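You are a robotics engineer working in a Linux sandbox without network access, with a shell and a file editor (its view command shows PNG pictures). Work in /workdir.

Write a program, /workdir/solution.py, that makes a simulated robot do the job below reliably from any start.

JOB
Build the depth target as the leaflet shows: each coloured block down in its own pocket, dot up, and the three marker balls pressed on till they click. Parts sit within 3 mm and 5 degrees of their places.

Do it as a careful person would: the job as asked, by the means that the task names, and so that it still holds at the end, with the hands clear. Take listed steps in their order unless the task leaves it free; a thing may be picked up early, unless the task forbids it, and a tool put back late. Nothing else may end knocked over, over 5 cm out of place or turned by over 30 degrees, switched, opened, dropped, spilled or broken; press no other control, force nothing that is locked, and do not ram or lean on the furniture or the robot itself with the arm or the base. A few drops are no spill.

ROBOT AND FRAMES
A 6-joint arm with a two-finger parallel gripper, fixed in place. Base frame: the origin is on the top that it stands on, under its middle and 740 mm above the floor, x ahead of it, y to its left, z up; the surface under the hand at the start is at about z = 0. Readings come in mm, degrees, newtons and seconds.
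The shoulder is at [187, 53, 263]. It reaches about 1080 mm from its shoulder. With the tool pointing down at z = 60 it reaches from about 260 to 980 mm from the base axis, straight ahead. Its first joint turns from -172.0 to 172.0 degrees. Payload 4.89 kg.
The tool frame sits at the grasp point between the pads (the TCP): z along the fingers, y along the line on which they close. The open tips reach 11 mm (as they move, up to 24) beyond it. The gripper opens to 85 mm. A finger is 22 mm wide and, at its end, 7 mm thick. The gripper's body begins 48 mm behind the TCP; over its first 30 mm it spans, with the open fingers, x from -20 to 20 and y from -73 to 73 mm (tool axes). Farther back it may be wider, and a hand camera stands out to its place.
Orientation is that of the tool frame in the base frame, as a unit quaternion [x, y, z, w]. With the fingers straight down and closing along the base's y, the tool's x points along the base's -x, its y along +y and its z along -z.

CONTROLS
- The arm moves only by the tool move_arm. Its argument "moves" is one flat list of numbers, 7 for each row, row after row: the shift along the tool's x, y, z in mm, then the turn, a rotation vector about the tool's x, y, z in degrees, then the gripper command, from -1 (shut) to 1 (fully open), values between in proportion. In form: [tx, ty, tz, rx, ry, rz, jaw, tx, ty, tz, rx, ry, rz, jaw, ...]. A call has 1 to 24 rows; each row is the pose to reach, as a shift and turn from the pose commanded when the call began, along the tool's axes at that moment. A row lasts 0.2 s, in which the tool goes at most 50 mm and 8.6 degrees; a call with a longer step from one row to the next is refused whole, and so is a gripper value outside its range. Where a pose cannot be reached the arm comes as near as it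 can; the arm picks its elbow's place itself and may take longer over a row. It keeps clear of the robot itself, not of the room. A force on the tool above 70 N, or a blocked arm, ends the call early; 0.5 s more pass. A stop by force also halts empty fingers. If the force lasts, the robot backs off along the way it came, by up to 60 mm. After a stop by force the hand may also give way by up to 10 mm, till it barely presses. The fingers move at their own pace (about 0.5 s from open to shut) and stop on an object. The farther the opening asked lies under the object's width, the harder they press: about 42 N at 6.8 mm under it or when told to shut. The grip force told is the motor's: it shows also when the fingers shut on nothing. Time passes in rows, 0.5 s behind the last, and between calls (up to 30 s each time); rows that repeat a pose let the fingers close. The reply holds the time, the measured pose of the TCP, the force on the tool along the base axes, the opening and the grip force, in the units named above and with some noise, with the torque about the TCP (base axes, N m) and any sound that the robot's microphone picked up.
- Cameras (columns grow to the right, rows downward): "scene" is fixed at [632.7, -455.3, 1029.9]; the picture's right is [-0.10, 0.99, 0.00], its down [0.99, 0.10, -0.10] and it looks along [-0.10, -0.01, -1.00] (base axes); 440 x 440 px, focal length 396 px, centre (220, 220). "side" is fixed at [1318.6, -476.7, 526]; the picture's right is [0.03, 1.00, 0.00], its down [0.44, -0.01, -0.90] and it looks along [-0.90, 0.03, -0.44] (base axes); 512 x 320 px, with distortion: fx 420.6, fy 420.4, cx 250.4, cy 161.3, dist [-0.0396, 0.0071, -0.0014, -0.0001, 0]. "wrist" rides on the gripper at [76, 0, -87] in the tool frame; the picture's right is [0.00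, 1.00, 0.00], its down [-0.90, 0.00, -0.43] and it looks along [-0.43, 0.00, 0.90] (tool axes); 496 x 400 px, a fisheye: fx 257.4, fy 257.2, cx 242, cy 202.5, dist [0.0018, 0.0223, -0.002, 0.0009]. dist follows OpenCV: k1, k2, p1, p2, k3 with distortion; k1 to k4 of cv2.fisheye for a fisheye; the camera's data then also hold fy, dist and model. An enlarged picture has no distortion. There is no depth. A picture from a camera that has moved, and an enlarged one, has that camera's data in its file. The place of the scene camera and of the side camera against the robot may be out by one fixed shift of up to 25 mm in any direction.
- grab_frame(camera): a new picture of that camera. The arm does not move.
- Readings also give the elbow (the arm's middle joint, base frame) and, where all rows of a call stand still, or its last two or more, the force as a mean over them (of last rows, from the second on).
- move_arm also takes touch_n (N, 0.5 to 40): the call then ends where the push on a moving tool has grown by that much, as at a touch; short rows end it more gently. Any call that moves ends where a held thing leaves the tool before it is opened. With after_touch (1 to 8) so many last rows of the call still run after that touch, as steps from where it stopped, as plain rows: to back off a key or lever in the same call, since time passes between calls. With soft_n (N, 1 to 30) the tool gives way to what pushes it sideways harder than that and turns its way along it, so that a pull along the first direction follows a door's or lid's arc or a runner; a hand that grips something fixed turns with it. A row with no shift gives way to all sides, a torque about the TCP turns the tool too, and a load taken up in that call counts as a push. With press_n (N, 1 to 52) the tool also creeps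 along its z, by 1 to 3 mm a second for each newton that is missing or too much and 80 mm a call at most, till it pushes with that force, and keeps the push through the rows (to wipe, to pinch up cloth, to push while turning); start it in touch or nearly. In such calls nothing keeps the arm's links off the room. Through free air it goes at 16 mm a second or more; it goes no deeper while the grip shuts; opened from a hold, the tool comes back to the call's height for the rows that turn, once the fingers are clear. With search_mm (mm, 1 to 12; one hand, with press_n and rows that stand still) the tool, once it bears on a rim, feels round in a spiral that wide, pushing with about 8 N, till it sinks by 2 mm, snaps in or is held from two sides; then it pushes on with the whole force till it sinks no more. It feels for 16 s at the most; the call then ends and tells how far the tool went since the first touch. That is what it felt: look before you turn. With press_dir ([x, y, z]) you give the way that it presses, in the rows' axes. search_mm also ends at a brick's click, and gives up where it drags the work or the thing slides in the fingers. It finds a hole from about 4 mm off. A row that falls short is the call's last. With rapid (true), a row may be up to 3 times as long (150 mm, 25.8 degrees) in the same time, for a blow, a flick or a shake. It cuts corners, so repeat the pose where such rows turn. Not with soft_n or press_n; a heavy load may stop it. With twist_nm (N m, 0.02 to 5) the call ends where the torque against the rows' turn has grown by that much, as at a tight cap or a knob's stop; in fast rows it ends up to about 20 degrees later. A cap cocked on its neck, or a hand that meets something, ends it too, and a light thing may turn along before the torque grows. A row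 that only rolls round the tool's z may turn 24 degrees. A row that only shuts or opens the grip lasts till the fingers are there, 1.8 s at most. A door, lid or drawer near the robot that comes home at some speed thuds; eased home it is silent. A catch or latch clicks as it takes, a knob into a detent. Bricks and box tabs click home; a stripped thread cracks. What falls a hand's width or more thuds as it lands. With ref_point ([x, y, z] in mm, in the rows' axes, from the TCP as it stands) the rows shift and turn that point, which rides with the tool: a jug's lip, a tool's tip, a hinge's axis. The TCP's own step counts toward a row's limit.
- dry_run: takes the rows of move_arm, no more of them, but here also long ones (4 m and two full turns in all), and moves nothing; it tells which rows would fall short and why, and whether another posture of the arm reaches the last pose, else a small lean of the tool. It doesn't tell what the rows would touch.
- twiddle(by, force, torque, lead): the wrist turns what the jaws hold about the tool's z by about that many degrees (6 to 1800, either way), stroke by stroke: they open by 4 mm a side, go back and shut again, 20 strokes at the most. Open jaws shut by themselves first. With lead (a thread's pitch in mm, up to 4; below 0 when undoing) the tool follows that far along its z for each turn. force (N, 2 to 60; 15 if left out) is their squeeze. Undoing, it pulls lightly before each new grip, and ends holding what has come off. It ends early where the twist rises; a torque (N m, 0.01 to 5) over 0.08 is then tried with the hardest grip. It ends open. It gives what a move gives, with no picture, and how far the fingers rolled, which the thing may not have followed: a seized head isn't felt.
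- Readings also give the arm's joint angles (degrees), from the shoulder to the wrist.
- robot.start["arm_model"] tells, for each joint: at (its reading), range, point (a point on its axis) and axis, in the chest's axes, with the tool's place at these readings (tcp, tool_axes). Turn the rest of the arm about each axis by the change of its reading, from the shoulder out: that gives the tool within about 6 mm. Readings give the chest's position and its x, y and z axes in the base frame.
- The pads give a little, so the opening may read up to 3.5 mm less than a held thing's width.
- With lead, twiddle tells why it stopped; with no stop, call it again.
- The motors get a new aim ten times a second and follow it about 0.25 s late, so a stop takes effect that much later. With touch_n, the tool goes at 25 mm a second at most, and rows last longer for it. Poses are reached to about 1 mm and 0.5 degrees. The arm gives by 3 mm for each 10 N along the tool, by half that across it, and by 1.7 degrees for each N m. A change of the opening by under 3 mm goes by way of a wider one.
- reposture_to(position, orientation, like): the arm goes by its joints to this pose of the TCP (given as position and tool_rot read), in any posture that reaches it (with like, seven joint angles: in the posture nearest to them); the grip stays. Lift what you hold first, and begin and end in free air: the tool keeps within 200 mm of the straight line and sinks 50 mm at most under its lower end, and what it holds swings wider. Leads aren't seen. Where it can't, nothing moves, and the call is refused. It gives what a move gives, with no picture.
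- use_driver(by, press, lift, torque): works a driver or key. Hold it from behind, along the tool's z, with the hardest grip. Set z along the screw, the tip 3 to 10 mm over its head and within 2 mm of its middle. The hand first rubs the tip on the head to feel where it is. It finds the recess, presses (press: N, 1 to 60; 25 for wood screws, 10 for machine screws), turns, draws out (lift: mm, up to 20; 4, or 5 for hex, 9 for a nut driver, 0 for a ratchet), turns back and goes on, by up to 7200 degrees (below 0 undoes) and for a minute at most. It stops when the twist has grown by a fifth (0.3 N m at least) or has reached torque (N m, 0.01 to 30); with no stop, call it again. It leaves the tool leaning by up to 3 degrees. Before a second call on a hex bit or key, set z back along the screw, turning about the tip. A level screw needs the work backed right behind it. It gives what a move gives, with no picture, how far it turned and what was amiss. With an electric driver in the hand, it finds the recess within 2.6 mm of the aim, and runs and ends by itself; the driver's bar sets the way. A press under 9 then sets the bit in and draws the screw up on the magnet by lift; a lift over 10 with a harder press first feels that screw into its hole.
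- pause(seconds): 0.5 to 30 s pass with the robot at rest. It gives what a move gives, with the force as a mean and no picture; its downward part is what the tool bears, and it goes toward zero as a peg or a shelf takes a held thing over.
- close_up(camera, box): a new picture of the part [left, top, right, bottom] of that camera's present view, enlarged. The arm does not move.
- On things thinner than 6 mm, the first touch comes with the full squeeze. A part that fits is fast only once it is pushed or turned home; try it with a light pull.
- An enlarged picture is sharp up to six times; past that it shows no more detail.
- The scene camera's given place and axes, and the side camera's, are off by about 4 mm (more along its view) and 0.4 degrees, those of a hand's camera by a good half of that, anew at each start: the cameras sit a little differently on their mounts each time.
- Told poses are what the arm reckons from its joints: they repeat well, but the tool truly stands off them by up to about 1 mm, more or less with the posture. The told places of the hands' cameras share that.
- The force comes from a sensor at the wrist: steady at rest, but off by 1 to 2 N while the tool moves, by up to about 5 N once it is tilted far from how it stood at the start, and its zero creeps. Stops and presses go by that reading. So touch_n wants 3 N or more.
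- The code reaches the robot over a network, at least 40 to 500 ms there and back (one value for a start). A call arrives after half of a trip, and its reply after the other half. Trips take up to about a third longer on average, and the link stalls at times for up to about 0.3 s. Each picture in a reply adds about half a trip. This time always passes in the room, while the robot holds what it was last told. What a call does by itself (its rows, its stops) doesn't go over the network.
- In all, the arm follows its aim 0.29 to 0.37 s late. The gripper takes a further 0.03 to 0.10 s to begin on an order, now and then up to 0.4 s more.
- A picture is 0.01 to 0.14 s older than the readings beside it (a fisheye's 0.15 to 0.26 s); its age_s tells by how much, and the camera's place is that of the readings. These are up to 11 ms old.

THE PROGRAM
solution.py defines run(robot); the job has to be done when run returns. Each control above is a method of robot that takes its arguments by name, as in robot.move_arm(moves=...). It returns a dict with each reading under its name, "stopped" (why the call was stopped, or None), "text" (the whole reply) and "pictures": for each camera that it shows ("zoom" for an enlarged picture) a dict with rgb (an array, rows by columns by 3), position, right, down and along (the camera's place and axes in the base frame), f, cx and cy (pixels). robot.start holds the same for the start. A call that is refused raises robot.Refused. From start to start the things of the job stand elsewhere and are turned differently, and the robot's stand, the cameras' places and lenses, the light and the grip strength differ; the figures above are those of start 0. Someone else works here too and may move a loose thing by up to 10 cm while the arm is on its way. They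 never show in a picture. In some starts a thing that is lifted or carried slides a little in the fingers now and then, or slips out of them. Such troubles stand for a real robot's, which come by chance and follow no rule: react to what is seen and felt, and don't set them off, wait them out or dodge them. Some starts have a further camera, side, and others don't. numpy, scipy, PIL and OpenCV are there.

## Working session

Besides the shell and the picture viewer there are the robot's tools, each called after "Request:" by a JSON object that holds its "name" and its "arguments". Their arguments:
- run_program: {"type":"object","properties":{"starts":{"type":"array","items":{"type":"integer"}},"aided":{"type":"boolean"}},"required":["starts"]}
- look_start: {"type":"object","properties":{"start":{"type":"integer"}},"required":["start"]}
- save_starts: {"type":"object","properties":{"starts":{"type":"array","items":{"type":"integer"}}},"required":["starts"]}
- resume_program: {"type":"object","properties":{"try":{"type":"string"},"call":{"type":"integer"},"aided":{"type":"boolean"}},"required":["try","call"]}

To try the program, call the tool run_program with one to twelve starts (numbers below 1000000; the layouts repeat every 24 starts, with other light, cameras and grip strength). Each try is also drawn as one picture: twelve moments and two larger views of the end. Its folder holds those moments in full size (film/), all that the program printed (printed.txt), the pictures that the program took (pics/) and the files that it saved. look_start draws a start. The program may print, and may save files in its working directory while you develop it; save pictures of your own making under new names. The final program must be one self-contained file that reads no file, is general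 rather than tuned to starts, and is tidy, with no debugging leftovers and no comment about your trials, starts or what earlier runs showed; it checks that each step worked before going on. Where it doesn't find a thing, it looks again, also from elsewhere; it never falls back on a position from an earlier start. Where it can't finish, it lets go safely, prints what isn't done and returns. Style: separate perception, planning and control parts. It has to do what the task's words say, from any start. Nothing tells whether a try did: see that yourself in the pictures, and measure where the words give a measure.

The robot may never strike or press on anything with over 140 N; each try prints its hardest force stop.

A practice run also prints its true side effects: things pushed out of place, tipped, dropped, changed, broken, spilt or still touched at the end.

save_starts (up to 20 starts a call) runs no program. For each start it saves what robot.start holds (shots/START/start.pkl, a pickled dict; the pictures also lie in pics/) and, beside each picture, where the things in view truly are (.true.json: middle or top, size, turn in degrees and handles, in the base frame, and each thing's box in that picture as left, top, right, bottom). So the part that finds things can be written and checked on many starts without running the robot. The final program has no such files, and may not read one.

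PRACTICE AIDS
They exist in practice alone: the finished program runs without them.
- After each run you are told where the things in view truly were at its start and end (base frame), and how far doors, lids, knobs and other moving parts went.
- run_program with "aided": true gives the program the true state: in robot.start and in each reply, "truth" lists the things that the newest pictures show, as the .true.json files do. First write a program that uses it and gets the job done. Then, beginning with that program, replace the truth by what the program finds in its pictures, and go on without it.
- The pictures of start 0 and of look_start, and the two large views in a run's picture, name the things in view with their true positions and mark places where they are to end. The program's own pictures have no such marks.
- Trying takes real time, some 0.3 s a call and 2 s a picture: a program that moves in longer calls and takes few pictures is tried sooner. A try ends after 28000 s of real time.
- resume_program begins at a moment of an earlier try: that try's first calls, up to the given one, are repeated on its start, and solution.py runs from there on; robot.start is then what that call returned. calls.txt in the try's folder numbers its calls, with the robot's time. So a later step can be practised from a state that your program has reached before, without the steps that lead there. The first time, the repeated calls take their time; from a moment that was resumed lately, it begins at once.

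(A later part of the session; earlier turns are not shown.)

```bash
cd /workdir && cat src/46_survey.py src/62_scout.py
```

```text
# ======================================================================================================================
# Perception: finding things on the table
# ======================================================================================================================

# Hue and strength of each colour, measured against the grey of the board.
COLOURS = {"red": (3, 1.0), "orange": (32, 1.1), "yellow": (51, 1.2), "green": (130, 0.5), "teal": (179, 0.85),
           "blue": (-142, 0.68), "purple": (-76, 0.5), "white": (35, 0.1), "grey": (35, 0.05), "table": (117, 0.14)}
TABLE_DARKNESS = 0.3


def chroma(colours):
    red, green, blue = np.moveaxis(np.log(colours + 10), -1, 0)
    return np.stack([red - (green + blue) / 2, 0.866 * (green - blue)], axis=-1)


def colour_parts(colours, name, grey):
    """The part of each colour along the named one, as a share of that, and the part across it."""
    hue, strength = COLOURS[name]
    along, across = np.moveaxis((chroma(colours) - chroma(grey)) @ turn(Z * hue)[:2, :2], -1, 0)
    return along / strength, across


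def likeness(colours, name, grey):
    """From 0 to 1, how much each colour looks like the named one."""
    along, across = colour_parts(colours, name, grey)
    if COLOURS[name][1] < 0.2:
        return np.exp(-(across / 0.09) ** 2 - (np.maximum(abs(along * COLOURS[name][1]) - 0.3, 0) / 0.1) ** 2)
    lit = np.clip(colours.max(axis=-1) / (0.6 * grey.mean()), 0.5, 1)
    return lit * np.clip((along - 0.45) / 0.3, 0, 1) * np.exp(-(across / (0.07 + 0.1 * abs(along))) ** 2)


def greenness(colours, grey):
    return np.clip(colour_parts(colours, "table", grey)[0], 0, 1)


def colours_at(views, points, blockers=Boxes()):
    """The colours of the points in all views that see them."""
    pixels = [view.project(points[view.sees(points, blockers)]) for view in views]
    return np.concatenate([np.zeros((0, 3))] + [view.colours(p[None])[0] for view, p in zip(views, pixels) if len(p)])


def board_grey(plate, views):
    """The board's colour: that of the plate's less green surroundings."""
    rings = [along_sides(rectangle(-PLATE_HALF - out, PLATE_HALF + out), 10, 0)[0] for out in (30, 45, 60)]
    colours = colours_at(views, carry(plate, raised(np.vstack(rings), -PLATE_THICKNESS)))
    green = colour_parts(colours, "table", np.ones(3))[0]
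    return np.median(colours[green <= np.quantile(green, 0.5)], axis=0)


class Chart:
    """A grid of points in a level plane, on which the pictures of several views are merged."""

    def __init__(self, frame, half, step):
        self.frame, self.step = frame, step
        xs, ys = (np.arange(-size, size, step) for size in half)
        self.points = carry(frame, raised(grid(ys, xs)[:, ::-1], 0)).reshape(len(ys), len(xs), 3)

    def merged(self, views, measure, blockers=Boxes()):
        """The mean, over the views that see a point, of what the measure makes of their pictures; 0 elsewhere."""
        total, count = np.zeros((2, *self.points.shape[:2]), np.float32)
        stride = max(1, int(6 / self.step))
        coarse = self.points[stride // 2::stride, stride // 2::stride]
        for view in views:
            seen = view.sees(coarse.reshape(-1, 3), blockers).reshape(coarse.shape[:2]).astype(np.uint8)
            seen = cv2.resize(seen, total.shape[::-1], interpolation=cv2.INTER_NEAREST)
            left, top, width, height = cv2.boundingRect(seen)
            if min(width, height) > 10:
                window = np.s_[top:top + height, left:left + width]
                total[window] += seen[window] * measure(view.colours(view.project(self.points[window])))
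                count += seen
        return total / np.maximum(count, 1)

    def peaks(self, values, apart):
        """Rows and columns of the values' peaks, the highest first."""
        size = 2 * int(apart / self.step) + 1
        rows, columns = np.nonzero((values == cv2.dilate(values, np.ones((size, size)))) & (values > 0.02))
        order = np.argsort(-values[rows, columns])
        return list(zip(rows[order], columns[order]))

    def placements(self, values, high, low, yaws):
        """Scores and poses, the best first, of a pattern whose marks lie on high and on low values."""
        marks = np.vstack([high, low]) / self.step
        weights = np.concatenate([np.full(len(high), 1 / len(high)), np.full(len(low), -1 / len(low))])
        radius, scores = int(np.linalg.norm(marks, axis=1).max()) + 2, []
        for spin in spins(yaws):
            kernel = np.zeros((2 * radius + 1,) * 2, np.float32)
            np.add.at(kernel, tuple(np.rint(marks @ spin[:2, :2].T + radius).astype(int).T[::-1]), weights)
            scores.append(cv2.filter2D(values, -1, kernel, borderType=cv2.BORDER_CONSTANT))
        best, which = np.max(scores, axis=0), np.argmax(scores, axis=0)
        return [(best[at], pose(self.frame[:3, :3] @ turn(Z * yaws[which[at]]), self.points[at]))
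                for at in self.peaks(best, 30)]


def find_plate(views, near, blockers=Boxes()):
    """The plate, found by its pattern of bright pockets and label on black."""
    def contrast(image):
        brightness = np.log(image.mean(axis=2) + 10)
        return cv2.GaussianBlur(np.clip(brightness - cv2.blur(brightness, (25, 25)), -0.5, 0.5), (0, 0), 0.8)

    chart = Chart(level_pose(*near[:2], PLATE_LEVEL, 0), (750, 750), 4.0)
    floors = (np.array([step[2] for step in BLOCK_STEPS])[:, None] + grid([-7, 7], [-7, 7])).reshape(-1, 2)
    label = grid(np.linspace(LABEL_LOW[0] + 5, LABEL_HIGH[0] - 5, 14), [(LABEL_LOW[1] + LABEL_HIGH[1]) / 2])
    surround, border = (along_sides(rectangle(-PLATE_HALF - out, PLATE_HALF + out), 30, 10)[0] for out in (14, -5))
    body = np.vstack([grid([-60, 0, 60], range(-60, 61, 15)), grid([-90, -30, 30, 90], [-60, 0, 60]), -label, border])
    options = chart.placements(chart.merged(views, contrast, blockers), np.vstack([floors, label, surround]), body,
                               np.arange(0, 360, 4.0))
    fits = [fit_shape(PLATE, frame @ pose(spin), views, blockers, (8, 6, 4, 3, 2), (20, 20, 20, 0.2, 0.2, 20),
                      tolerance=1.5) for _, frame in options[:3] for spin in spins((0, 180))]
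    return best_fit(fits + [Fit(chart.frame, 0.0)])


def find_board(plate, views, grey):
    """The board under the plate, found as a grey rectangle on the green table; its +y side is left open."""
    chart = Chart(level_pose(*plate[:2, 3], BOARD_THICKNESS, 0), (600, 600), 3.0)
    values = chart.merged(views, lambda image: greenness(image, grey) - 0.5)
    outer, inner = (np.vstack([along_sides(rectangle(-BOARD_HALF - out, BOARD_HALF + out), 6, 0)[0] for out in outs])
                    for outs in ((2, 5, 9), (-2, -5, -9)))
    yaws, found = np.arange(0, 180, 3.0), None
    for _ in range(2):
        options = [frame for _, frame in chart.placements(values, outer, inner, yaws)
                   if np.all(abs(carry(inverse(frame), plate[:3, 3])[:2]) < BOARD_HALF)]
        if options:
            found, yaws = options[0], heading(options[0][:3, 0]) + np.arange(-2, 2.1, 0.5)
    return found


def find_leaflet(board, views, grey):
    """The leaflet, found as a bright band that begins on the table beside one of the board's long sides."""
    def paper(image):
        return (1 - greenness(image, grey)) * (image.mean(axis=2) > 0.55 * grey.mean()) - 0.5

    options, along = [], np.linspace(-LEAFLET_HALF_WIDTH, LEAFLET_HALF_WIDTH, 100)
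    for yaw in (0, 180):
        middle = board @ level_pose(0, 0, -BOARD_THICKNESS, yaw) @ pose(position=(BOARD_HALF[1] + 100) * Y)
        chart = Chart(middle, (450, 110), 2.0)
        found = chart.placements(chart.merged(views, paper), grid(along, (2, 4, 7, 14)), grid(along, (-2, -5, -10)),
                                 np.arange(-12, 12.1, 0.75))
        options += [option for option in found if np.all(abs(carry(inverse(middle), option[1][:3, 3])) < (220, 80, 1))]
    score, frame = max(options, key=lambda option: option[0], default=(0, None))
    return frame if score > 0.3 else None


def find_table(board, views, grey):
    """The corners of the table's top, as far as it is seen: the hull of the board and the green around it."""
    def green(image):
        along, across = colour_parts(image, "table", grey)
        return (along > 0.5) & (abs(across) < 0.2) & (image.mean(axis=2) > 0.35 * grey.mean())

    chart = Chart(shifted(board, -BOARD_THICKNESS * Z), BOARD_HALF + (500, 350), 4.0)
    cloth = ndimage.binary_opening(chart.merged(views, green) > 0.6, np.ones((4, 4)))
    points = np.vstack([chart.points[cloth], carry(board, raised(rectangle(-BOARD_HALF, BOARD_HALF), 0))])
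    return cv2.approxPolyDP(cv2.convexHull(points[:, :2].astype(np.float32)), 3, True)[:, 0].astype(float)


def evidence(image, shape, grey, step):
    """How much each pixel of a chart looks like the middle of this block or ball."""
    if shape is BALL:
        points, ways = around(0 * Z, X, Y, BALL_RADIUS * 1.05 / step, 48)
        maps = edge_maps(image)
        return np.mean([np.roll(maps[way], -np.rint(point[1::-1]).astype(int), axis=(0, 1))
                        for point, way in zip(points, way_bins(ways))], axis=0) ** 2
    alike = likeness(image, shape.colour, grey).astype(np.float32)
    if shape.colour == "white":
        green = greenness(image, grey)
        brightness = np.log((image[..., 0] + 10) / (grey[0] + 10)) + TABLE_DARKNESS * green
        ground = (brightness > -0.6) & (np.linalg.norm(chroma(image) - chroma(grey), axis=2) < 0.3)
        total, weight = (cv2.GaussianBlur(np.float32(v), (0, 0), 40 / step) for v in (ground * brightness, ground))
        alike *= np.clip((brightness - total / (weight + 0.01) - 0.1) / 0.25, 0, 1) * (1 - green)
    return cv2.GaussianBlur(alike, (0, 0), 9 / step)


def candidates(shape, views, world, blockers, near=None):
    """Places on the table, or around a given point, where a block or a ball may lie; the most likely first."""
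    frame, half = (world.board, BOARD_HALF + (330, 190)) if near is None else (pose(position=near), (150, 150))
    areas = ((shifted(frame, (BOARD_THICKNESS - frame[2, 3]) * Z), half), (world.plate, PLATE_HALF + 10))
    # Of the white block only the top stands out, so it is sought where that lies when it stands and when it is down.
    heights = ((2 * shape.foot - 5, shape.foot), (24, BLOCK_HALF)) if shape.colour == "white" else ((12, 0),)
    found = []
    for (frame, half), (height, depth) in itertools.product(areas, heights):
        chart = Chart(shifted(frame, height * Z), half, 1.25 if shape is BALL else 2.0)
        values = chart.merged(views, lambda image: evidence(image, shape, world.grey, chart.step), blockers)
        for at in chart.peaks(values, 12 if shape is BALL else 25):
            point = chart.points[at] - depth * Z
            on_plate = np.all(abs(carry(inverse(world.plate), point)[:2]) < PLATE_HALF)
            if on_plate != (frame is world.plate) or not inside(world.table, point[None], -30)[0]:
                continue
            at_leaflet = any(world.panel().hide(view.eye, on_level(view.eye, chart.points[at][None], 0))[0]
                             for view in views)
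            if world.room().distance(point * (1, 1, 0)) > 8 and world.things().distance(point) > 6:
                doubts = on_plate * (2 if near is None else 1) + at_leaflet + (not inside(world.table, point[None], 0)[0])
                found.append((values[at] * 0.45 ** doubts, point))
    return [point for _, point in sorted(found, key=lambda item: -item[0])]


def colour_share(shape, frame, views, blockers, grey):
    """How much of a block or a ball at this pose has its colour."""
    colours = colours_at(views, carry(frame, 0.65 * shape.corners), blockers)
    return likeness(colours, shape.colour, grey).mean() if len(colours) else 0.0


def recognise(shape, middle, views, world, blockers):
    """The pose of a block or a ball near the point; its support is cut where its colour or its place can't be."""
    views = [view for view in views if view.sees(middle + grid((-8, 8), (-8, 8), [0]), blockers).sum() > 1]
    if not views:
        return Fit(pose(position=middle), 0.0)
    fit = search_pose(shape, middle, views, blockers)
    fit.support *= min(1.0, colour_share(shape, fit.frame, views, blockers, world.grey) / 0.4)
    floor = max(0, world.level_at(fit.frame[:3, 3]) - POCKET_DEPTH)
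    if shape.boxes.at(fit.frame).gap(world.room()) < -8 or lowest(shape, fit.frame) < floor - 10:
        fit.support *= 0.5
    return fit


# ======================================================================================================================
# Control: looking
# ======================================================================================================================

LOOKOUT_LEVEL, LOOKOUT_REACH = 400.0, 400.0
SURVEY_STATIONS = ((300, 300), (100, 200), (-100, -200), (-300, -300))
PLATE_SEEN, PART_SEEN = 0.65, 0.66


class Scout:
    """Takes the cameras where they are needed and keeps the world up to date with what they show."""

    def __init__(self, robot, arm, world):
        self.robot, self.arm, self.world = robot, arm, world
        self.mount, self.lens = Mount(), Lens(robot.start["pictures"]["wrist"])

    def _view(self, picture, with_load):
        hand = hand_boxes(self.arm.width) + (self.arm.load if with_load else Boxes())
        return View(picture, self.mount, hand.grown(2).at(self.arm.tool))

    def wide(self):
        return self._view(self.robot.grab_frame(camera="wrist")["pictures"]["wrist"], True)

    def zoom(self, target, radius, with_load=True):
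        """An enlarged view of what lies within the radius of the target."""
        camera = self.arm.tool @ CAMERA_MOUNT
        sight = unit(target - camera[:3, 3])
        side = unit(np.cross(sight, camera[:3, 1]))
        pixels = self.lens.project(carry(inverse(camera), around(target, side, np.cross(sight, side), radius, 12)[0]))
        box = np.clip([pixels.min(axis=0), pixels.max(axis=0)], 0, self.lens.size).astype(int)
        if np.ptp(box, axis=0).min() < 20:
            return self.wide()
        return self._view(self.robot.close_up(camera="wrist", box=box.ravel().tolist())["pictures"]["zoom"], with_load)

    def blockers(self, part=None):
        """What may hide the part or the plate."""
        return self.world.things(part).grown(2) + self.world.room() + PLATE.slab.grown(-1).at(self.world.plate)

    def _look_from(self, target, directions, distance, part=None, **options):
        return self.arm.travel(viewpoints(self.arm.tool, target, directions, distance, self.world, part, **options))

    def _lookout(self, azimuth):
        """Takes the hand high above the table and near the shoulder, where it hides little."""
        tool = self.arm.tool
        self.arm.go_straight(shifted(tool, max(0, LOOKOUT_LEVEL - tool[2, 3]) * Z))
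        place = SHOULDER * (1, 1, 0) + turn(Z * azimuth) @ (LOOKOUT_REACH, 0, LOOKOUT_LEVEL)
        self.arm.go_straight(pose(tool[:3, :3], place))

    def take_bearings(self):
        """Finds the plate, the board and the leaflet roughly."""
        first = heading(self.arm.tool[:3, 3] - SHOULDER)
        for azimuth in (first, first + 30, first - 30):
            self._lookout(azimuth)
            views = [View(self.robot.grab_frame(camera="scene")["pictures"]["scene"], Mount())]
            plate = find_plate(views, views[0].eye)
            if plate.support > PLATE_SEEN:
                self.world.plate = shifted(plate.frame, (PLATE_LEVEL - plate.frame[2, 3]) * Z)
                if self._map_table(views):
                    return
        raise Trouble("the plate and its board were not found")

    def _map_table(self, views):
        world = self.world
        world.grey = board_grey(world.plate, views)
        board = find_board(world.plate, views, world.grey)
        if board is None:
            return False
        leaflet = find_leaflet(board, views, world.grey)
        world.board, world.leaflet = board, world.leaflet if leaflet is None else leaflet
        world.table = find_table(board, views, world.grey)
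        return True

    def survey(self):
        """Enlarged and wide views of the whole table from high above."""
        board, close, wide = self.world.board, [], []
        yaw = heading(board[:3, 0])
        for station, aim in SURVEY_STATIONS:
            target = carry(board, (aim, 0, 10))
            above = carry(board, (station, 0, 500))
            for back in range(0, 400, 25):
                sight = above - target + back * board[:3, 0] * np.sign((SHOULDER - above) @ board[:3, 0])
                if self._look_from(target, [unit(sight)], np.linalg.norm(sight), yaws=(yaw + 90, yaw - 90), sight=7):
                    break
            close.append(self.zoom(target, 275))
            if abs(station) < 200:
                wide.append(self.wide())
        return close, wide

    def _plate_views(self, yaws):
        middle = self.world.plate[:3, 3]
        return [self.zoom(middle, 150) for yaw in yaws
                if self._look_from(middle, [direction_at(yaw, 15)], 300, yaws=(yaw, yaw + 20, yaw - 20))]

    def explore(self):
        """Measures the camera's mount, the plate and the table, and finds all parts."""
        world = self.world
        close, wide = self.survey()
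        for first in (0, 60):
            views = self._plate_views(range(first, 360, 120))
            plate = calibrate(self.mount, find_plate(views, world.plate[:3, 3]).frame, views, Boxes())
            if plate.support > PLATE_SEEN:
                break
        else:
            raise Trouble("the plate could not be measured")
        world.plate = plate.frame
        self._map_table(close + wide)
        self._find_parts(close)

    def _find_parts(self, views):
        """Looks for all parts whose place isn't known, the easiest first so that they don't get taken for others."""
        missing = [part for part in self.world.parts if part.frame is None]
        for part in sorted(missing, key=lambda part: COLOURS[part.shape.colour][1] < 0.2):
            self._try_places(part, views)

    def _try_places(self, part, views, near=None):
        """Goes through the places where the part may be, the promising ones first; tells whether it was found."""
        blockers, doubtful = self.blockers(), []
        for place in candidates(part.shape, views, self.world, blockers, near)[:10]:
            fit = recognise(part.shape, place, views, self.world, blockers)
            if fit.support < 0.62:
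                doubtful.append((fit.support - 0.04 * len(doubtful), place))
            elif self.inspect(part, fit.frame[:3, 3]):
                return True
        return any(self.inspect(part, place) for _, place in sorted(doubtful, key=lambda item: -item[0])[:4])

    def inspect(self, part, middle):
        """Measures a part near a point from close by and from several sides; tells whether it is there."""
        views, blockers, fit = [], self.blockers(part), None
        directions = [direction_at(azimuth, 30) for azimuth in range(0, 360, 30)]
        while len(views) < 4 and self._look_from(middle, directions, 230, part):
            views.append(self.zoom(middle, 66))
            fit = recognise(part.shape, middle, views, self.world, blockers)
            if fit.support < 0.35 and len(views) > 1:
                break
            directions = [d for d in directions if angle(d, views[-1].eye - middle) > 40]
            if fit.support > PART_SEEN:
                middle = fit.frame[:3, 3]
                if not part.is_ball and dot_vote(part.shape, fit.frame, views, blockers) == 0:
                    directions = [direction_at(heading(fit.frame[:3, 2]) + side, 45) for side in (0, 180, 25, 205)]
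                elif len(views) > 1:
                    part.frame = fit.frame
                    return True
        return False

    def find(self, part):
        """Finds a part again: where it was, around there, and at last anywhere on the table."""
        old, part.frame = part.frame, None
        if old is not None:
            middle = old[:3, 3] * (1, 1, 0) + 25 * Z
            views = [self.zoom(middle, 170) for yaws in ((0, 60, 120), (180, 240, 300))
                     if self._look_from(middle, [direction_at(yaw, 12) for yaw in yaws], 350)]
            if self._try_places(part, views, middle):
                return
        if not self._try_places(part, self.survey()[0]):
            raise Trouble("it is nowhere to be seen")

    def confirm(self, part):
        """Tells whether the part is still where it was seen, and corrects its pose by the view from here."""
        views = [self.zoom(part.frame[:3, 3], part.shape.foot + 32)]
        fit = fit_shape(part.shape, part.frame, views, self.blockers(part), (2, 1.5, 1, 1), (1, 1, 0.3, 1, 1, 2))
        there = fit.support > PART_SEEN and max(difference(fit.frame, part.frame)) < 4
        if there:
            part.frame = fit.frame
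        return there

    def measure_held(self):
        """Measures how the held part sits between the fingers."""
        arm = self.arm
        frame = arm.tool @ arm.grasp.held
        views = [self.zoom(frame[:3, 3], arm.part.shape.foot + 28, with_load=False)]
        fit = fit_held(arm.part.shape, arm.tool, arm.grasp.held, views, self.blockers(arm.part))
        if fit.support > 0.45:
            arm.grasp = Grasp(inverse(arm.tool) @ fit.frame, arm.grasp.width, arm.grasp.hold)

    def check_plate(self):
        """Corrects the plate's pose by the view from here; tells whether it was still about where it had been."""
        world = self.world
        fit = refit_plate(world.plate, [self.zoom(world.plate[:3, 3], 150)], self.blockers(self.arm.part))
        if fit.support > PLATE_SEEN:
            world.move_plate(fit.frame)
        return fit.support > PLATE_SEEN

    def find_plate_again(self):
        views = self._plate_views((0, 120, 240))
        fit = find_plate(views, self.world.plate[:3, 3])
        if fit.support < 0.5:
            raise Trouble("the plate is no longer to be seen")
        self.world.move_plate(fit.frame)
        self.world.move_plate(refit_plate(fit.frame, views, self.blockers(self.arm.part)).frame)
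```

```bash
cd /workdir && cat src/50_routes.py src/54_grasps.py; cat dev/trace.py dev/summ.py dev/env.py dev/ed.py dev/build.py
```

```text
# ======================================================================================================================
# Planning: routes and viewpoints
# ======================================================================================================================

ROW_SHIFT, ROW_TURN = 45.0, 8.0
TRAVEL_LEVEL = 110.0
ROUTE_MARGIN = 10.0
JOINT_COST = np.array([1.5, 2.0, 1.5, 1.0, 1.0, 0.5])


def tool_pointing(yaw, direction=-Z):
    """Tool orientation with the camera's side at this yaw, swung from straight down to point in the direction."""
    return swing(-Z, direction) @ turn(Z * yaw) @ POINTING_DOWN


def moving_boxes(tool, opening, load=Boxes()):
    """The arm, the hand and its load (given in the tool frame) at a tool pose; None where it is out of reach."""
    joints = joints_for(tool)
    if joints is None:
        return None
    return (hand_boxes(opening) + CAMERA_BODY + load).at(tool) + arm_boxes(tool, joints)


def clearance(tool, opening, obstacles, load=Boxes()):
    boxes = moving_boxes(tool, opening, load)
    return -np.inf if boxes is None else boxes.gap(obstacles)


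def effort(a, b, reserve=JOINT_RESERVE):
    """A measure of the arm's way between two tool poses."""
    start, goal = joints_for(a), joints_for(b, reserve)
    return np.inf if goal is None else 0.0 if start is None else abs(goal - start) @ JOINT_COST


def straight(a, b, step=ROW_SHIFT, winding=0):
    """Tool poses from a (left out) to b, close enough for rows; the lean and the yaw change evenly."""
    leans = [turn_vector(swing(-Z, frame[:3, 2])) for frame in (a, b)]
    yaws = [heading(turn(-vector) @ frame[:3, 0]) for vector, frame in zip(leans, (a, b))]
    spin = wrap(yaws[1] - yaws[0]) + 360 * winding
    rotation = np.hypot(1.2 * np.linalg.norm(leans[1] - leans[0]), spin) + 0.3 * np.linalg.norm(leans[1] - leans[0])
    count = max(1, int(np.ceil(max(np.linalg.norm(b[:3, 3] - a[:3, 3]) / step, rotation / ROW_TURN))))
    t = np.arange(1, count + 1)[:, None] / count
    rotations = turn(leans[0] + t * (leans[1] - leans[0])) @ turn(Z * (yaws[0] + t * spin)) @ POINTING_DOWN
    return list(pose(rotations, a[:3, 3] + t * (b[:3, 3] - a[:3, 3])))


def leg(a, b, step):
    """The straight way that the joints can follow without meeting a limit, or None."""
    for winding in (0, 1, -1):
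        poses = straight(a, b, step, winding)
        joints = [joints_for(tool) for tool in poses]
        if all(j is not None for j in joints):
            start = joints_for(a)
            track = np.array(joints if start is None else [start] + joints)
            if abs(np.diff(track, axis=0)).max(initial=0) < 45:
                return poses
    return None


def lifted(tool, opening, load, level):
    """The pose raised until all of the hand is above the level, and drawn in if the arm is too short for that."""
    rise = max(0.0, level - (hand_boxes(opening) + CAMERA_BODY + load).at(tool).lowest())
    inward = unit((SHOULDER - tool[:3, 3]) * (1, 1, 0))
    poses = [shifted(tool, Z * rise + inward * back) for back in (0, 10, 25, 50, 90)]
    return next((p for p in poses if joints_for(p, JOINT_RESERVE / 2) is not None), poses[0])


def route(start, goal, world, opening, load=Boxes(), without=None, step=ROW_SHIFT):
    """Legs of tool poses that lead clear of everything: up, across above the parts, and down. None if there is none."""
    obstacles = world.obstacles(without)
    ends = [gap for gap in (clearance(tool, opening, obstacles, load) for tool in (start, goal)) if gap > -np.inf]
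    margin = min(ROUTE_MARGIN, min(ends, default=0) - 1.5)
    middle = (start[:3, 3] + goal[:3, 3]) / 2 if world.plate is None else world.plate[:3, 3]
    for level, detour in itertools.product((TRAVEL_LEVEL, 170, 290), (False, True)):
        up, over = (lifted(tool, opening, load, level) for tool in (start, goal))
        stops = [start, up, over, goal]
        if detour:
            stops[2:2] = [pose(tool[:3, :3], (*middle[:2], max(up[2, 3], over[2, 3]))) for tool in (up, over)]
        legs = [leg(a, b, step) for a, b in zip(stops, stops[1:]) if b is goal or max(difference(a, b)) > 1]
        if all(poses is not None for poses in legs):
            if all(clearance(tool, opening, obstacles, load) > margin for poses in legs for tool in poses):
                return legs
    return None


def viewpoints(start, target, directions, distance, world, part=None, yaws=range(0, 360, 30), sight=13.0):
    """Tool poses, the nearest first, at which the hand's camera has a free view of the target from one of the
    directions. The target then lies `sight` degrees off the tool's axis, towards the fingers."""
    options = []
    for direction, yaw in itertools.product(directions, yaws):
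        level = tool_pointing(yaw)
        rotation = swing(level @ turn(-Y * sight) @ Z, -direction) @ level
        tool = pose(rotation, target + distance * direction - rotation @ CAMERA_MOUNT[:3, 3])
        options.append((effort(start, tool) + angle(rotation[:, 2], -Z), tool, direction))
    obstacles, blockers = world.obstacles(), world.things(part) + world.panel()
    probes = target + np.vstack([np.zeros(3), 14 * grid([-1, 1], [-1, 1], [0])])
    found = []
    for cost, tool, direction in sorted(options, key=lambda option: option[0]):
        if cost < np.inf and clearance(tool, JAW_SPAN, obstacles) > 2 * ROUTE_MARGIN:
            if part is None or not blockers.hide(target + distance * direction, probes).any():
                yield tool
            else:
                found.append(tool)
    yield from found



# ======================================================================================================================
# Planning: grasps, and where to take a part
# ======================================================================================================================

APPROACH, LIFT = 50.0, 30.0
JAW_ROOM, TIGHT_JAW_ROOM = 14.0, 7.0
GROUND_GAP, THING_GAP, AMPLE_GAP = 1.2, 2.0, 8.0
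SEAT_LEAN, WORK_LEAN = 24.0, 75.0
NO_WAY = (np.inf, None)


@dataclass(eq=False)
class Grasp:
    """How a part is held: its pose in the tool frame, its width there, and how well the pads lie on it (0 to 1)."""
    held: np.ndarray
    width: float
    hold: float

    def tool(self, frame):
        """The tool's pose when the part is at this pose."""
        return frame @ inverse(self.held)

    @property
    def slant(self):
        """The angle between the tool and the part's axis; 0 for a grasp straight from its top."""
        return angle(self.held[:3, 2], -Z)


def grips(shape):
    """The ways to close on a part: axes whose y is the closing line, the width, and a measure of the hold, which takes
    a test of whether spots in the x and z of those axes lie under the pads."""
    if shape is BALL:
        disc = np.vstack([around(np.zeros(2), X[:2], Y[:2], radius, 12)[0] for radius in (3, 4.5, 6, 8, 10)])
        return [(spin, 2 * BALL_RADIUS, lambda under: 2 * under(disc).mean() - 1) for spin in spins(range(0, 180, 20))]
    length = np.arange(BLOCK_CHAMFER + 1 - shape.foot, shape.foot, 2)
    side = grid(np.arange(1 - BLOCK_HALF, BLOCK_HALF - BLOCK_CUT, 2), length)
    ridge, end = grid((-5, 0, 5), length), grid(np.arange(-13, 12, 2), np.arange(-13, 12, 2))
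    return [(turn(Z * 0), 2 * BLOCK_HALF, lambda under: under(side).sum() / 95),
            (turn(Z * 90), 2 * BLOCK_HALF, lambda under: under(side).sum() / 95),
            (turn(Z * 45), 2 * BLOCK_HALF * np.sqrt(2), lambda under: under(ridge).sum() / 55),
            (turn(X * 90), 2 * shape.foot, lambda under: under(end).sum() / 150)]


def under_pads(held, tip, spots):
    x, _, z = carry(held, np.insert(spots, 1, 0, axis=1)).T
    return (abs(x) <= PAD_HALF_WIDTH) & (z <= tip) & (z >= tip - PAD_LENGTH)


@functools.cache
def grasps(shape):
    """All grasps of a part in which the pads get a fair hold and nothing else of the hand touches it."""
    depths = (17, 14, 11, 8, 7, 6, 5) if shape is BALL else np.arange(14, 7 - shape.foot, -2 if shape.foot < 20 else -3)
    asides = (-6, -3, 0, 3, 6) if shape is BALL else (-4, 0, 4)
    found = []
    for axes, width, measure in grips(shape):
        tip, fingers = tip_reach(width), hand_boxes(width + 1)
        for pitch, aside, depth in grid(range(-180, 180, 10), asides, depths):
            place = pose(turn(Y * pitch) @ POINTING_DOWN, (aside, 0, tip - depth))
            hold, held = min(1.0, measure(functools.partial(under_pads, place, tip))), place @ pose(axes.T)
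            if hold > 0.33 and (shape is BALL or shape.boxes.at(held).gap(fingers, 2) > 0.2):
                hold -= 0.02 * abs(aside) + 0.004 * abs(depth - (14 if shape is BALL else 8))
                found += [Grasp(pose(spin) @ held, width, hold) for spin in spins((0, 180))]
    return found


class Room:
    """Judges how much room the hand has among the things on the table."""

    def __init__(self, ground, things, slack):
        self.ground, self.things = ground.grown(-slack), things.grown(-slack)
        self.reserve = JOINT_RESERVE / (1 + slack)

    def spare(self, tool, opening):
        """Room beyond the least that the hand needs at this pose, up to an ample amount; below 0 it can't go there."""
        joints = joints_for(tool, self.reserve)
        if joints is None:
            return -np.inf
        fingers = hand_boxes(opening).at(tool)
        spare = 3 * (fingers.gap(self.ground, AMPLE_GAP) - GROUND_GAP)
        if spare >= 0:
            spare = min(spare, fingers.gap(self.things, AMPLE_GAP) - THING_GAP)
        if spare >= 0:
            bulk = CAMERA_BODY.at(tool) + arm_boxes(tool, joints)
            spare = min(spare, bulk.gap(self.ground + self.things, 2 * ROUTE_MARGIN) - ROUTE_MARGIN)
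        return spare

    def crowding(self, tool, width, jaw_room):
        """The cost of having little room where the hand takes or leaves a part: it comes, closes or opens, and lifts."""
        spare, opening, back = np.inf, min(width + jaw_room, JAW_SPAN), -APPROACH * tool[:3, 2]
        for offset, jaws in ((0, opening), (0, width), (back, opening), (0.4 * back, opening), (LIFT * Z, width)):
            spare = min(spare, self.spare(shifted(tool, offset + 0 * Z), jaws))
            if spare < 0:
                return np.inf
        return 1.5 * (1 - spare / (AMPLE_GAP - THING_GAP)) ** 2


def ranked(options, judge, slack=0.15):
    """Yields (cost, result), the cheapest first. Options are (cost, item); judge gives an item's further cost and its
    result, and is asked only as far as needed."""
    queue = sorted((cost, number, False, item) for number, (cost, item) in enumerate(options) if cost < np.inf)
    while queue:
        cost, number, judged, item = heapq.heappop(queue)
        if judged:
            yield cost + slack, item
        else:
            further, result = judge(item)
            if further < np.inf:
                heapq.heappush(queue, (cost + further - slack, number, True, result))


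def leading_on(choices, onward, wanted, limit):
    """Of the first choices from which there is a way on, the cheapest with that way's cost."""
    totals = ((cost + onward(item), item) for cost, item in itertools.islice(choices, limit))
    found = itertools.islice((total for total in totals if total[0] < np.inf), wanted)
    return min(found, key=lambda total: total[0], default=NO_WAY)


def resting_poses(shape, upright):
    """How a part can rest on a level surface, up to a turn about the vertical."""
    if upright:
        rotations = [np.eye(3)]
    elif shape is BALL:
        rotations = turn(Y * BALL_LYING) @ spins(range(0, 360, 5))
    else:
        rotations = [swing(normal, -Z) for normal in shape.normals[:5]]
    return [pose(rotation, -lowest(shape, pose(rotation)) * Z) for rotation in rotations]


class Planner:
    """Decides how to grasp a part and where to take it: to its seat, or first to a free spot on the board, from which
    it can be grasped better. Each choice comes as (cost, result), or as NO_WAY. The slack is taken off the margins."""

    def __init__(self, world, part, tool, slack=0.0):
        self.world, self.part, self.tool = world, part, tool
        self.room = Room(world.ground(), world.things(part) + world.room(), slack)
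        self.room_at_seat = Room(world.ground(), world.things(part, part.post) + world.room(), slack)

    def spots(self):
        """Free spots on the board, each with its cost."""
        world = self.world
        spots = carry(world.board, raised(grid(*(np.arange(35 - half, half - 34, 15) for half in BOARD_HALF)), 0))
        free = (self.room.things + PLATE.slab.at(world.plate)).distance(spots + 10 * Z)
        reach = np.linalg.norm((spots - SHOULDER)[:, :2], axis=1)
        costs = (np.maximum(85 - free, 0) / 25) ** 2 + (np.maximum(abs(reach - 610) - 140, 0) / 80) ** 2
        costs += np.linalg.norm(spots - self.part.frame[:3, 3], axis=1) / 1000
        chosen = []
        for cost, spot in sorted(zip(costs[free > 40], spots[free > 40]), key=lambda item: item[0]):
            if len(chosen) < 8 and all(np.linalg.norm(spot - other) > 40 for _, other in chosen):
                chosen.append((cost, spot))
        return chosen

    def _places(self, grasp, options, room):
        return ranked([(cost + effort(self.tool, grasp.tool(frame), room.reserve) / 800, frame) for cost, frame in options],
                      lambda frame: (room.crowding(grasp.tool(frame), grasp.width, TIGHT_JAW_ROOM), frame))

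    def seat(self, grasp):
        """The part's pose in its seat."""
        if grasp.slant > SEAT_LEAN or grasp.width > 2 * BLOCK_HALF:
            return NO_WAY
        frames = self.world.plate @ self.part.seat @ pose(spins(range(0, 360, 20) if self.part.is_ball else [0]))
        return next(self._places(grasp, [(0, frame) for frame in frames], self.room_at_seat), NO_WAY)

    def resting_places(self, grasp, upright):
        """Yields poses in which to set the part down, standing or lying."""
        rest = min(resting_poses(self.part.shape, upright), key=lambda rest: grasp.tool(rest)[2, 2])
        tool = grasp.tool(rest)
        if angle(tool[:3, 2], -Z) < WORK_LEAN and hand_boxes(grasp.width).at(tool).lowest() > GROUND_GAP:
            yield from self._places(grasp, [(cost, level_pose(*spot, yaw) @ rest) for cost, spot in self.spots
                                            for yaw in range(0, 360, 30)], self.room)

    def _grasps(self, frame, slant_cost):
        """Yields the grasps of the part at this pose, each with the opening to come with."""
        def judge(grasp):
            cost = self.room.crowding(grasp.tool(frame), grasp.width, JAW_ROOM)
            tight = self.room.crowding(grasp.tool(frame), grasp.width, TIGHT_JAW_ROOM) + 0.5 if cost > 0.5 else np.inf
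            return min(cost, tight), (grasp, min(grasp.width + (JAW_ROOM if cost < tight else TIGHT_JAW_ROOM), JAW_SPAN))

        everything = grasps(self.part.shape)
        helds = np.array([grasp.held for grasp in everything])
        tools = frame @ inverse(helds)
        leans, turns = angle(tools[:, :3, 2], -Z), angle(tools[:, :3, 0], self.tool[:3, 0])
        costs = 2 * (1 - np.array([grasp.hold for grasp in everything])) + (leans / 50) ** 2 + turns / 1500
        costs += slant_cost(angle(helds[:, :3, 2], -Z))
        return ranked(zip(np.where(leans < WORK_LEAN, costs, np.inf), everything), judge)

    def grasp_to_seat(self, frame):
        choices = self._grasps(frame, lambda slant: np.where(slant < SEAT_LEAN - 3, slant / 20, np.inf))
        return leading_on(choices, lambda choice: self.seat(choice[0])[0], 8, 400)

    def grasp_to_stand(self, frame):
        choices = self._grasps(frame, lambda slant: np.where(slant < WORK_LEAN - 3, (slant / 50) ** 2, np.inf))
        return leading_on(choices, lambda choice: next(self.resting_places(choice[0], True), NO_WAY)[0], 3, 80)

    def grasp_to_lay(self, frame):
        choices = self._grasps(frame, np.zeros_like)
        return leading_on(choices, lambda choice: next(self.resting_places(choice[0], False), NO_WAY)[0], 3, 200)

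    def grasp(self):
        """The grasp with which to take the part now and the opening to come with, or None."""
        fallback = None
        for choose, bound in ((self.grasp_to_seat, 3.5), (self.grasp_to_stand, 7.0), (self.grasp_to_lay, 4.0)):
            cost, choice = choose(self.part.frame)
            if cost < bound and not (choose == self.grasp_to_lay and self.part.laid and fallback):
                return choice
            fallback = fallback or choice
        return fallback

    def resting_place(self, grasp):
        """Where to set the held part down so that it can be grasped better, standing if that can be; or None."""
        for upright, onward in ((True, self.grasp_to_seat), (False, self.grasp_to_stand)):
            for cost_on in (lambda frame: onward(frame)[0], lambda frame: 0):
                frame = leading_on(self.resting_places(grasp, upright), cost_on, 1 if upright else 4, 14)[1]
                if frame is not None:
                    return frame
        return None


import pickle as _pickle, time as _time, traceback as _tb, json as _json
_LOG = open('log.txt', 'w'); _PICS = []; _STATE = {}
def _log(*a): print(*a, file=_LOG, flush=True)
def _f(v):
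    if isinstance(v, Fit): return 'Fit(%.2f %s)' % (v.support, _f(v.frame))
    if isinstance(v, Part): return v.name
    if isinstance(v, (Block, Ball)): return v.colour
    if isinstance(v, Grasp): return 'Grasp(w%.0f slant%.1f hold%.2f at %s)' % (v.width, v.slant, v.hold, v.held[:3, 3].round(1))
    if isinstance(v, np.ndarray) and v.shape == (4, 4): return '[%.1f %.1f %.1f yaw%.1f lean%.1f]' % (*v[:3, 3], heading(v[:3, 0]), lean(v))
    if isinstance(v, np.ndarray): return str(v.round(1)) if v.size < 8 else 'arr'
    if isinstance(v, (float, np.floating)): return '%.2f' % v
    if isinstance(v, (tuple, list)): return '(' + ' '.join(_f(x) for x in v[:5]) + ')'
    if isinstance(v, View): return 'v%d' % v.number
    if isinstance(v, (str, int, bool, np.bool_, type(None))): return str(v)
    return '.'
_depth = [0]
def _traced(f, name, enter):
    def g(*a, **k):
        head = '  ' * _depth[0] + name + ' ' + ' '.join(s for s in map(_f, a) if s != '.')
        if enter: _log(head); _depth[0] += 1
        t0 = _time.process_time()
        try: r = f(*a, **k)
        except Trouble as e:
            if enter: _depth[0] -= 1
            _log('  ' * _depth[0] + name, 'TROUBLE', e); raise
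        if enter:
            _depth[0] -= 1
            if r is not None: _log('  ' * _depth[0] + '  =>', _f(r))
        else: _log(head, '->', _f(r), '%.1fs' % (_time.process_time() - t0))
        return r
    return g
for _n in ('find_plate', 'find_board', 'find_leaflet', 'calibrate', 'recognise', 'fit_held', 'refit_plate', 'candidates'):
    globals()[_n] = _traced(globals()[_n], _n, False)
for _c in (Scout, Fitter):
    for _n, _m in list(vars(_c).items()):
        if callable(_m) and _n not in ('__init__', '_view', 'wide', 'zoom', 'blockers', '_look_from', '_carry_over', '_over', '_lookout', '_release', '_withdraw', 'measure_held', 'check_plate', '_line_up'):
            setattr(_c, _n, _traced(_m, _n, True))
for _n in ('grasp', 'resting_place'): setattr(Planner, _n, _traced(getattr(Planner, _n), 'plan.' + _n, False))
_fs = fit_shape
def _confirm(self, part, _c=Scout.confirm):
    globals()['fit_shape'] = _traced(_fs, 'fit_shape', False)
    try: return _c(self, part)
    finally: globals()['fit_shape'] = _fs
Scout.confirm = _confirm
_vinit = View.__init__
def _vi(self, picture, mount, hand=Boxes()):
    _vinit(self, picture, mount, hand); self.number = len(_PICS); a = _STATE['arm']; w = a.world
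    _PICS.append(dict(pic={**picture, 'rgb': cv2.imencode('.png', picture['rgb'])[1]}, hand=(hand.frames, hand.halves), tool=a.tool, width=a.width, error=mount.error.copy(),
        held=None if a.part is None else (w.parts.index(a.part), a.grasp.held), plate=w.plate, board=w.board, leaflet=w.leaflet, table=w.table, grey=w.grey,
        parts=[(p.frame, p.fitted) for p in w.parts], truth=_STATE.get('truth')))
View.__init__ = _vi
_ainit = Arm.__init__
def _ai(self, *a): _ainit(self, *a); _STATE['arm'] = self
Arm.__init__ = _ai
class _Robot:
    def __init__(self, robot): self._r = robot; self.start = robot.start; self.Refused = robot.Refused; self.n = 0
    def __getattr__(self, name):
        def call(**k):
            r = getattr(self._r, name)(**k); self.n += 1
            if r.get('pictures'): _STATE['truth'] = r.get('truth')
            else:
                opts = {a: b for a, b in k.items() if a not in ('moves', 'press_dir')}
                extra = {a: b for a, b in r.items() if a not in ('stopped', 'text', 'time_s', 'position', 'tool_rot', 'contact_force', 'torque', 'grip_width', 'grip_force', 'joint angles', 'elbow', 'chest position', 'chest axes', 'pictures', 'truth', 'mean force') and 'joints allow' not in a and 'stopped in' not in a}
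                plain = not (opts or r['stopped'] or extra)
                _log('  ' * _depth[0] + ('. ' if plain else '* ') + '#%d t%.0f rows%d' % (self.n, r['time_s'], len(k.get('moves', ())) // 7), opts or '', r['position'], 'F', r.get('mean force') or r['contact_force'], 'w', r['grip_width'], r['grip_force'], (r['stopped'] or '')[:60], extra or '')
            return r
        return call
_run = run
def run(robot):
    try: _run(_Robot(robot))
    except Exception: _log(_tb.format_exc()); print(_tb.format_exc()[-600:])
    finally: _pickle.dump(_PICS, open('pics.pkl', 'wb'))
import sys,re,glob,collections
for d in sorted(glob.glob('/workdir/runs/%s*'%sys.argv[1])):
    L=open(d+'/log.txt').read().split('\n'); part=''; out=[]; mins=collections.defaultdict(lambda:1); heights=[]; insp=0
    for k,l in enumerate(L):
        s=l.strip()
        if l.startswith('fit ') and 'TROUBLE' not in l: part=' '.join(s.split()[1:][::3][:2])
        if l.startswith(('fit TROUBLE','recover TROUBLE','Traceback')): out.append('%d %s: %s'%(k,part,s[:70]))
        if s.startswith('inspect '): insp+=1
        if s.startswith('find ') or s.startswith('find_plate_again'): out.append('%d %s'%(k,s[:30]))
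        if 'press_n' in s: out.append('%d %s search %s'%(k,part,re.findall(r'touch.: (\[.*?\])',s)))
        for h in re.findall(r"'heard': '(.*?)'",s):
            if h!='snap': out.append('%d %s heard %s'%(k,part,h))
        m=re.match(r'(fit_held|refit_plate|fit_shape|calibrate|find_plate) (\w*).*Fit\(([\d.]+)',s)
        if m: key=m[1][:6]+('B' if m[2]=='grey' else ''); mins[key]=min(mins[key],float(m[3]))
        if s.startswith('=>') and L[k-1].strip().startswith('fit_held') and re.match(r'=> -?[\d.]+$',s): heights.append(float(s[3:]))
    print(d.split('/')[-1],'insp',insp,' '.join('%s %.2f'%kv for kv in mins.items()),'h %.1f..%.1f'%(min(heights,default=0),max(heights,default=0)),'snaps',sum("'snap" in l for l in L))
    if out: print('    '+' | '.join(out))
import sys;sys.path.insert(0,'/workdir/dev');from mont import *;import pickle,json,glob,time,build
exec(build.source())
np.set_printoptions(precision=2,suppress=True,linewidth=170)
def load(s):
    d=pickle.load(open(glob.glob('/workdir/runs/00[78]_start%s/data.pkl'%s)[0],'rb')); m=Mount()
    for e in d['log']:
        e['view']=View(e['pic'],Mount()) if e['tag']=='scene' else View(e['pic'],m,hand_boxes(e['width']).grown(2).at(e['tool']))
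    d['mount']=m; d['by']=lambda tag:[e['view'] for e in d['log'] if e['tag']==tag]
    t=d['truth']['target plate']; d['plate']=level_pose(*t["centre"][:2],28,t['yaw'])
    d['parts']={}
    for e in d['log']:
        if not isinstance(e['tag'],str): d['parts'].setdefault((e['tag'][1]['name'],*e['tag'][1]['centre']),(e['tag'][1],[]))[1].append(e['view'])
    return d
DS=[0,2,4,6,11,14,17,19,20,22,23]
def draw(view,items,k=2,blockers=None):
    im=cv2.resize(np.clip(view.image,0,255).astype(np.uint8),None,fx=k,fy=k,interpolation=cv2.INTER_CUBIC)
    for shape,frame in items:
        p,w,s=view.outline(shape,frame,blockers or Boxes())
        for q,sg in zip(view.project(p)*k-0.5,s): cv2.circle(im,tuple(int(v*16) for v in q),20,{0:(255,0,255),1:(255,0,0),-1:(0,255,255)}[int(sg)],-1,cv2.LINE_AA,4)
    return im
def pics(run):
    P=pickle.load(open('/workdir/runs/%s/pics.pkl'%run,'rb'))
    class L:
        def __len__(s): return len(P)
        def raw(s,k): return P[k]
        def __getitem__(s,k):
            e=P[k]; v=View({**e['pic'],'rgb':cv2.imdecode(e['pic']['rgb'],1)},Mount(e['error'] if k>9 or k==0 else P[-1]['error']),Boxes(*e['hand'])); v.e=e; return v
        def world(s,k):
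            e=P[k]; W=World(e['plate'],e['board'],e['leaflet'],e['table'],e['grey'])
            for p,(f,ft) in zip(W.parts,e['parts']): p.frame,p.fitted=f,ft
            return W
    return L()
def sub(f,a,b,n=1):
    import glob
    f=glob.glob('/workdir/src/%s*'%f)[0] if '/' not in f else f
    s=open(f).read(); assert a in s,(f,a); open(f,'w').write(s.replace(a,b,n))
def between(f,a,b,new):
    import glob
    f=glob.glob('/workdir/src/%s*'%f)[0]
    s=open(f).read(); i=s.index(a); j=len(s) if b is None else s.index(b,i+1); open(f,'w').write(s[:i]+new+s[j:])
import glob,sys
def source(skip=()):
    return ''.join(open(f).read() for f in sorted(glob.glob('/workdir/src/*.py')) if not any(k in f for k in skip))
if __name__=='__main__':
    s=source()
    for f in sys.argv[1:]: s+='\n'+open(f).read()
    open('/workdir/solution.py','w').write(s.rstrip()+'\n')
```

```bash
cd /workdir && python dev/summ.py 011 | cut -c1-900; ls runs/011_start0; grep -n -B14 -A6 "press_n" runs/011_start0/log.txt | cut -c1-260 | head -90
```

```text
011_start0 insp 14 find_p 0.57 calibr 0.94 fit_sh 0.89 fit_he 0.74 refit_ 0.84 fit_shB 0.73 fit_heB 0.69 h 0.5..9.3 snaps 3
    316 purple search ['[-0.6, 1.1, 0.3]'] | 563 ball short search ['[-0.4, 0.3, -5.6]']
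011_start13 insp 13 find_p 0.73 calibr 0.97 fit_sh 0.89 fit_he 0.83 refit_ 0.88 fit_shB 0.82 fit_heB 0.90 h 0.2..10.3 snaps 3
    200 white search ['[-0.7, -0.1, -9.9]'] | 236 yellow search ['[-1.4, 0.0, 0.3]'] | 423 teal search ['[-1.4, -0.2, 0.2]']
011_start14 insp 14 find_p 0.86 calibr 0.97 fit_sh 0.13 fit_he 0.54 refit_ 0.84 fit_shB 0.82 fit_heB 0.89 h 0.2..8.9 snaps 3
    212 find yellow block | 242 yellow: fit TROUBLE it slipped out of the fingers | 246 yellow: recover TROUBLE the arm was stopped on its way: stopped in row 3: the  | 250 find yellow block | 313 blue heard thud | 315 blue: fit TROUBLE it slipped out of the fingers | 319 find blue block | 393 purple search ['[-1.3, -0.3, 0.3]']
011_start17 insp 16 find_p 0.79 calibr 0.98 fit_sh 0.16 fit_he 0.78 refit_ 0.87 fit_shB 0.78 fit_heB 0.83 h 0.3..9.3 snaps 3
    162 find red block | 265 yellow search ['[-0.4, 1.1, 0.1]'] | 573 ball middle search ['[-0.1, 0.2, -0.7]']
011_start19 insp 14 find_p 0.59 calibr 0.94 fit_sh 0.06 fit_he 0.76 refit_ 0.85 fit_shB 0.90 fit_heB 0.75 h -0.0..10.6 snaps 3
    147 find red block | 217 white search ['[1.4, -1.3, -9.5]']
011_start2 insp 15 find_p 0.94 calibr 0.99 fit_sh 0.78 fit_he 0.74 refit_ 0.92 fit_shB 0.89 fit_heB 0.82 h -0.2..0.8 snaps 3
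011_start4 insp 14 find_p 0.64 calibr 0.99 fit_sh 0.91 fit_he 0.79 refit_ 0.89 fit_shB 0.87 fit_heB 0.71 h 0.2..9.7 snaps 3
    171 red search ['[-0.5, -0.2, -9.6]'] | 271 blue search ['[-1.8, -0.2, 0.3]'] | 339 green search ['[-0.7, -1.0, 0.1]'] | 409 orange search ['[0.0, 0.5, -8.9]'] | 462 ball tall: fit TROUBLE there is no place to set it down | 470 ball tall: recover TROUBLE there is no place to set it down
011_start6 insp 13 find_p 0.78 calibr 0.98 fit_sh 0.88 fit_he 0.78 refit_ 0.83 fit_shB 0.88 fit_heB 0.74 h 0.1..8.9 snaps 3
    425 orange search ['[-0.3, 0.1, -8.8]']
calls.txt
film
film.png
log.txt
pics
pics.pkl
printed.txt
solution.py
303-    . #164 t354 rows24  [395.1, -540.6, 148.6] F [0.0, 0.5, 0.0] w 32.0 41.8  
304-    . #165 t356 rows7  [370.2, -566.6, 148.0] F [0.02, 0.17, -0.54] w 32.0 41.8  
305-    refit_plate [414.9 -570.3 27.8 yaw-52.9 lean0.2] (v69) -> Fit(0.96 [415.9 -569.5 27.8 yaw-52.9 lean0.3]) 0.1s
306-    fit_held purple [370.2 -566.6 148.0 yaw37.3 lean179.4] [4.0 0.2 26.1 yaw90.2 lean179.7] (v70) -> Fit(0.83 [373.4 -564.1 122.0 yaw-52.9 lean0.7]) 0.6s
307-    => [-30.0 -30.0 2.0 yaw0.0 lean0.0]
308-  _insert_block [-30.0 -30.0 2.0 yaw0.0 lean0.0]
309-    * #168 t361 rows15 {'touch_n': 5} [369.8, -566.1, 75.6] F [-0.2, 0.4, -0.3] w 32.0 41.7  
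310-    refit_plate [415.9 -569.5 27.8 yaw-52.9 lean0.3] (v71) -> Fit(0.92 [416.1 -570.0 28.0 yaw-52.9 lean0.3]) 0.0s
311-    fit_held purple [369.8 -566.1 75.6 yaw37.3 lean179.7] [4.2 0.1 26.0 yaw90.3 lean179.4] (v72) -> Fit(0.85 [373.7 -563.9 50.1 yaw-53.0 lean1.3]) 0.5s
312-    . #171 t364 rows2  [370.0, -566.2, 69.4] F [-0.1, 0.2, 0.1] w 32.0 41.1  
313-    * #172 t366 rows13 {'touch_n': 6} [369.8, -566.6, 64.5] F [-0.6, 0.6, 0.4] w 32.0 41.3 stopped in row 7: the force on the tool changed by as much a 
314-    _height [-30.0 -30.0 2.0 yaw0.0 lean0.0]
315-      fit_held purple [369.8 -566.6 64.5 yaw37.3 lean179.2] [4.5 0.5 25.4 yaw90.3 lean178.9] (v73) -> Fit(0.83 [374.2 -563.9 39.4 yaw-53.6 lean0.8]) 0.4s
316-      => 9.30
317:    * #174 t372 rows6 {'press_n': 12, 'search_mm': 3} [369.2, -565.7, 56.3] F [0.19, 0.38, 5.86] w 32.0 41.0 stopped in row 6: it sank and bears again, or is held from t {'the tool went since the first touch': [-0.6, 1.1, 0.3]}
318-    _height [-30.0 -30.0 2.0 yaw0.0 lean0.0]
319-      fit_held purple [369.2 -565.7 56.3 yaw37.0 lean178.8] [4.8 0.5 25.2 yaw90.9 lean179.5] (v74) -> Fit(0.83 [373.6 -562.8 31.1 yaw-53.9 lean0.9]) 0.4s
320-      => 1.02
321-  . #176 t374 rows2  [369.1, -565.8, 56.2] F [-0.14, -0.04, -0.02] w 38.8 0.1  
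322-  . #177 t376 rows5  [368.1, -565.7, 105.8] F [0.0, 0.1, -0.7] w 38.8 0.1  
323-  confirm purple block
--
550-  _carry_to_seat ball for the short post
551-    . #324 t639 rows15  [385.3, -668.5, 138.6] F [-0.29, 0.28, -0.43] w 18.8 41.6  
552-    refit_plate [415.3 -570.8 28.1 yaw-52.9 lean0.4] (v126) -> Fit(0.91 [415.5 -569.7 28.1 yaw-52.9 lean0.1]) 0.0s
553-    fit_held grey [385.3 -668.5 138.6 yaw7.3 lean179.6] [-0.2 0.2 9.8 yaw60.5 lean179.4] (v127) -> Fit(0.92 [385.3 -668.9 128.9 yaw-53.7 lean0.3]) 0.2s
554-    => [60.0 -83.0 31.5 yaw-0.0 lean0.0]
555-  _press_ball [60.0 -83.0 31.5 yaw-0.0 lean0.0]
556-    * #327 t644 rows11 {'touch_n': 5} [385.4, -666.6, 88.5] F [-0.4, 0.1, 0.0] w 18.8 41.4  
557-    refit_plate [415.5 -569.7 28.1 yaw-52.9 lean0.1] (v128) -> Fit(0.93 [415.6 -569.8 28.3 yaw-52.9 lean0.2]) 0.0s
558-    fit_held grey [385.4 -666.6 88.5 yaw8.3 lean179.6] [-0.1 0.4 9.7 yaw61.0 lean179.9] (v129) -> Fit(0.94 [385.5 -666.9 79.0 yaw-52.6 lean0.6]) 0.1s
559-    . #330 t646 rows2  [385.4, -667.6, 82.1] F [-0.1, 0.0, 0.3] w 18.8 41.3  
560-    * #331 t648 rows13 {'touch_n': 5} [385.2, -667.8, 75.4] F [-1.4, 0.3, 0.1] w 18.8 41.5 stopped in row 9: the force on the tool changed by as much a 
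561-    _height [60.0 -83.0 31.5 yaw-0.0 lean0.0]
562-      fit_held grey [385.2 -667.8 75.4 yaw7.8 lean179.7] [-0.0 0.4 9.5 yaw60.9 lean179.5] (v130) -> Fit(0.92 [385.3 -668.3 65.7 yaw-53.1 lean0.2]) 0.1s
563-      => 6.19
564:    * #333 t651 rows6 {'press_n': 9, 'search_mm': 4} [384.9, -667.7, 69.5] F [-4.09, 3.39, 4.93] w 18.8 42.0 stopped in row 6: it sank and bears again, or is held from t {'the tool went since the first touch': [-0.4, 0.3, -5.6], 'heard': 'snap'}
565-  . #334 t652 rows2  [384.9, -667.6, 69.5] F [-0.17, 0.06, 0.16] w 26.0 0.1  
566-  . #335 t654 rows5  [385.1, -668.1, 119.3] F [-0.2, -0.1, -0.6] w 26.0 0.0  
567-  confirm ball for the short post
568-    fit_shape grey [385.6 -667.8 59.5 yaw-52.9 lean0.2] (v131) (2 1.50 1 1) (1 1 0.30 1 1) -> Fit(0.91 [385.2 -667.9 59.9 yaw-52.9 lean0.2]) 0.0s
569-    => True
```

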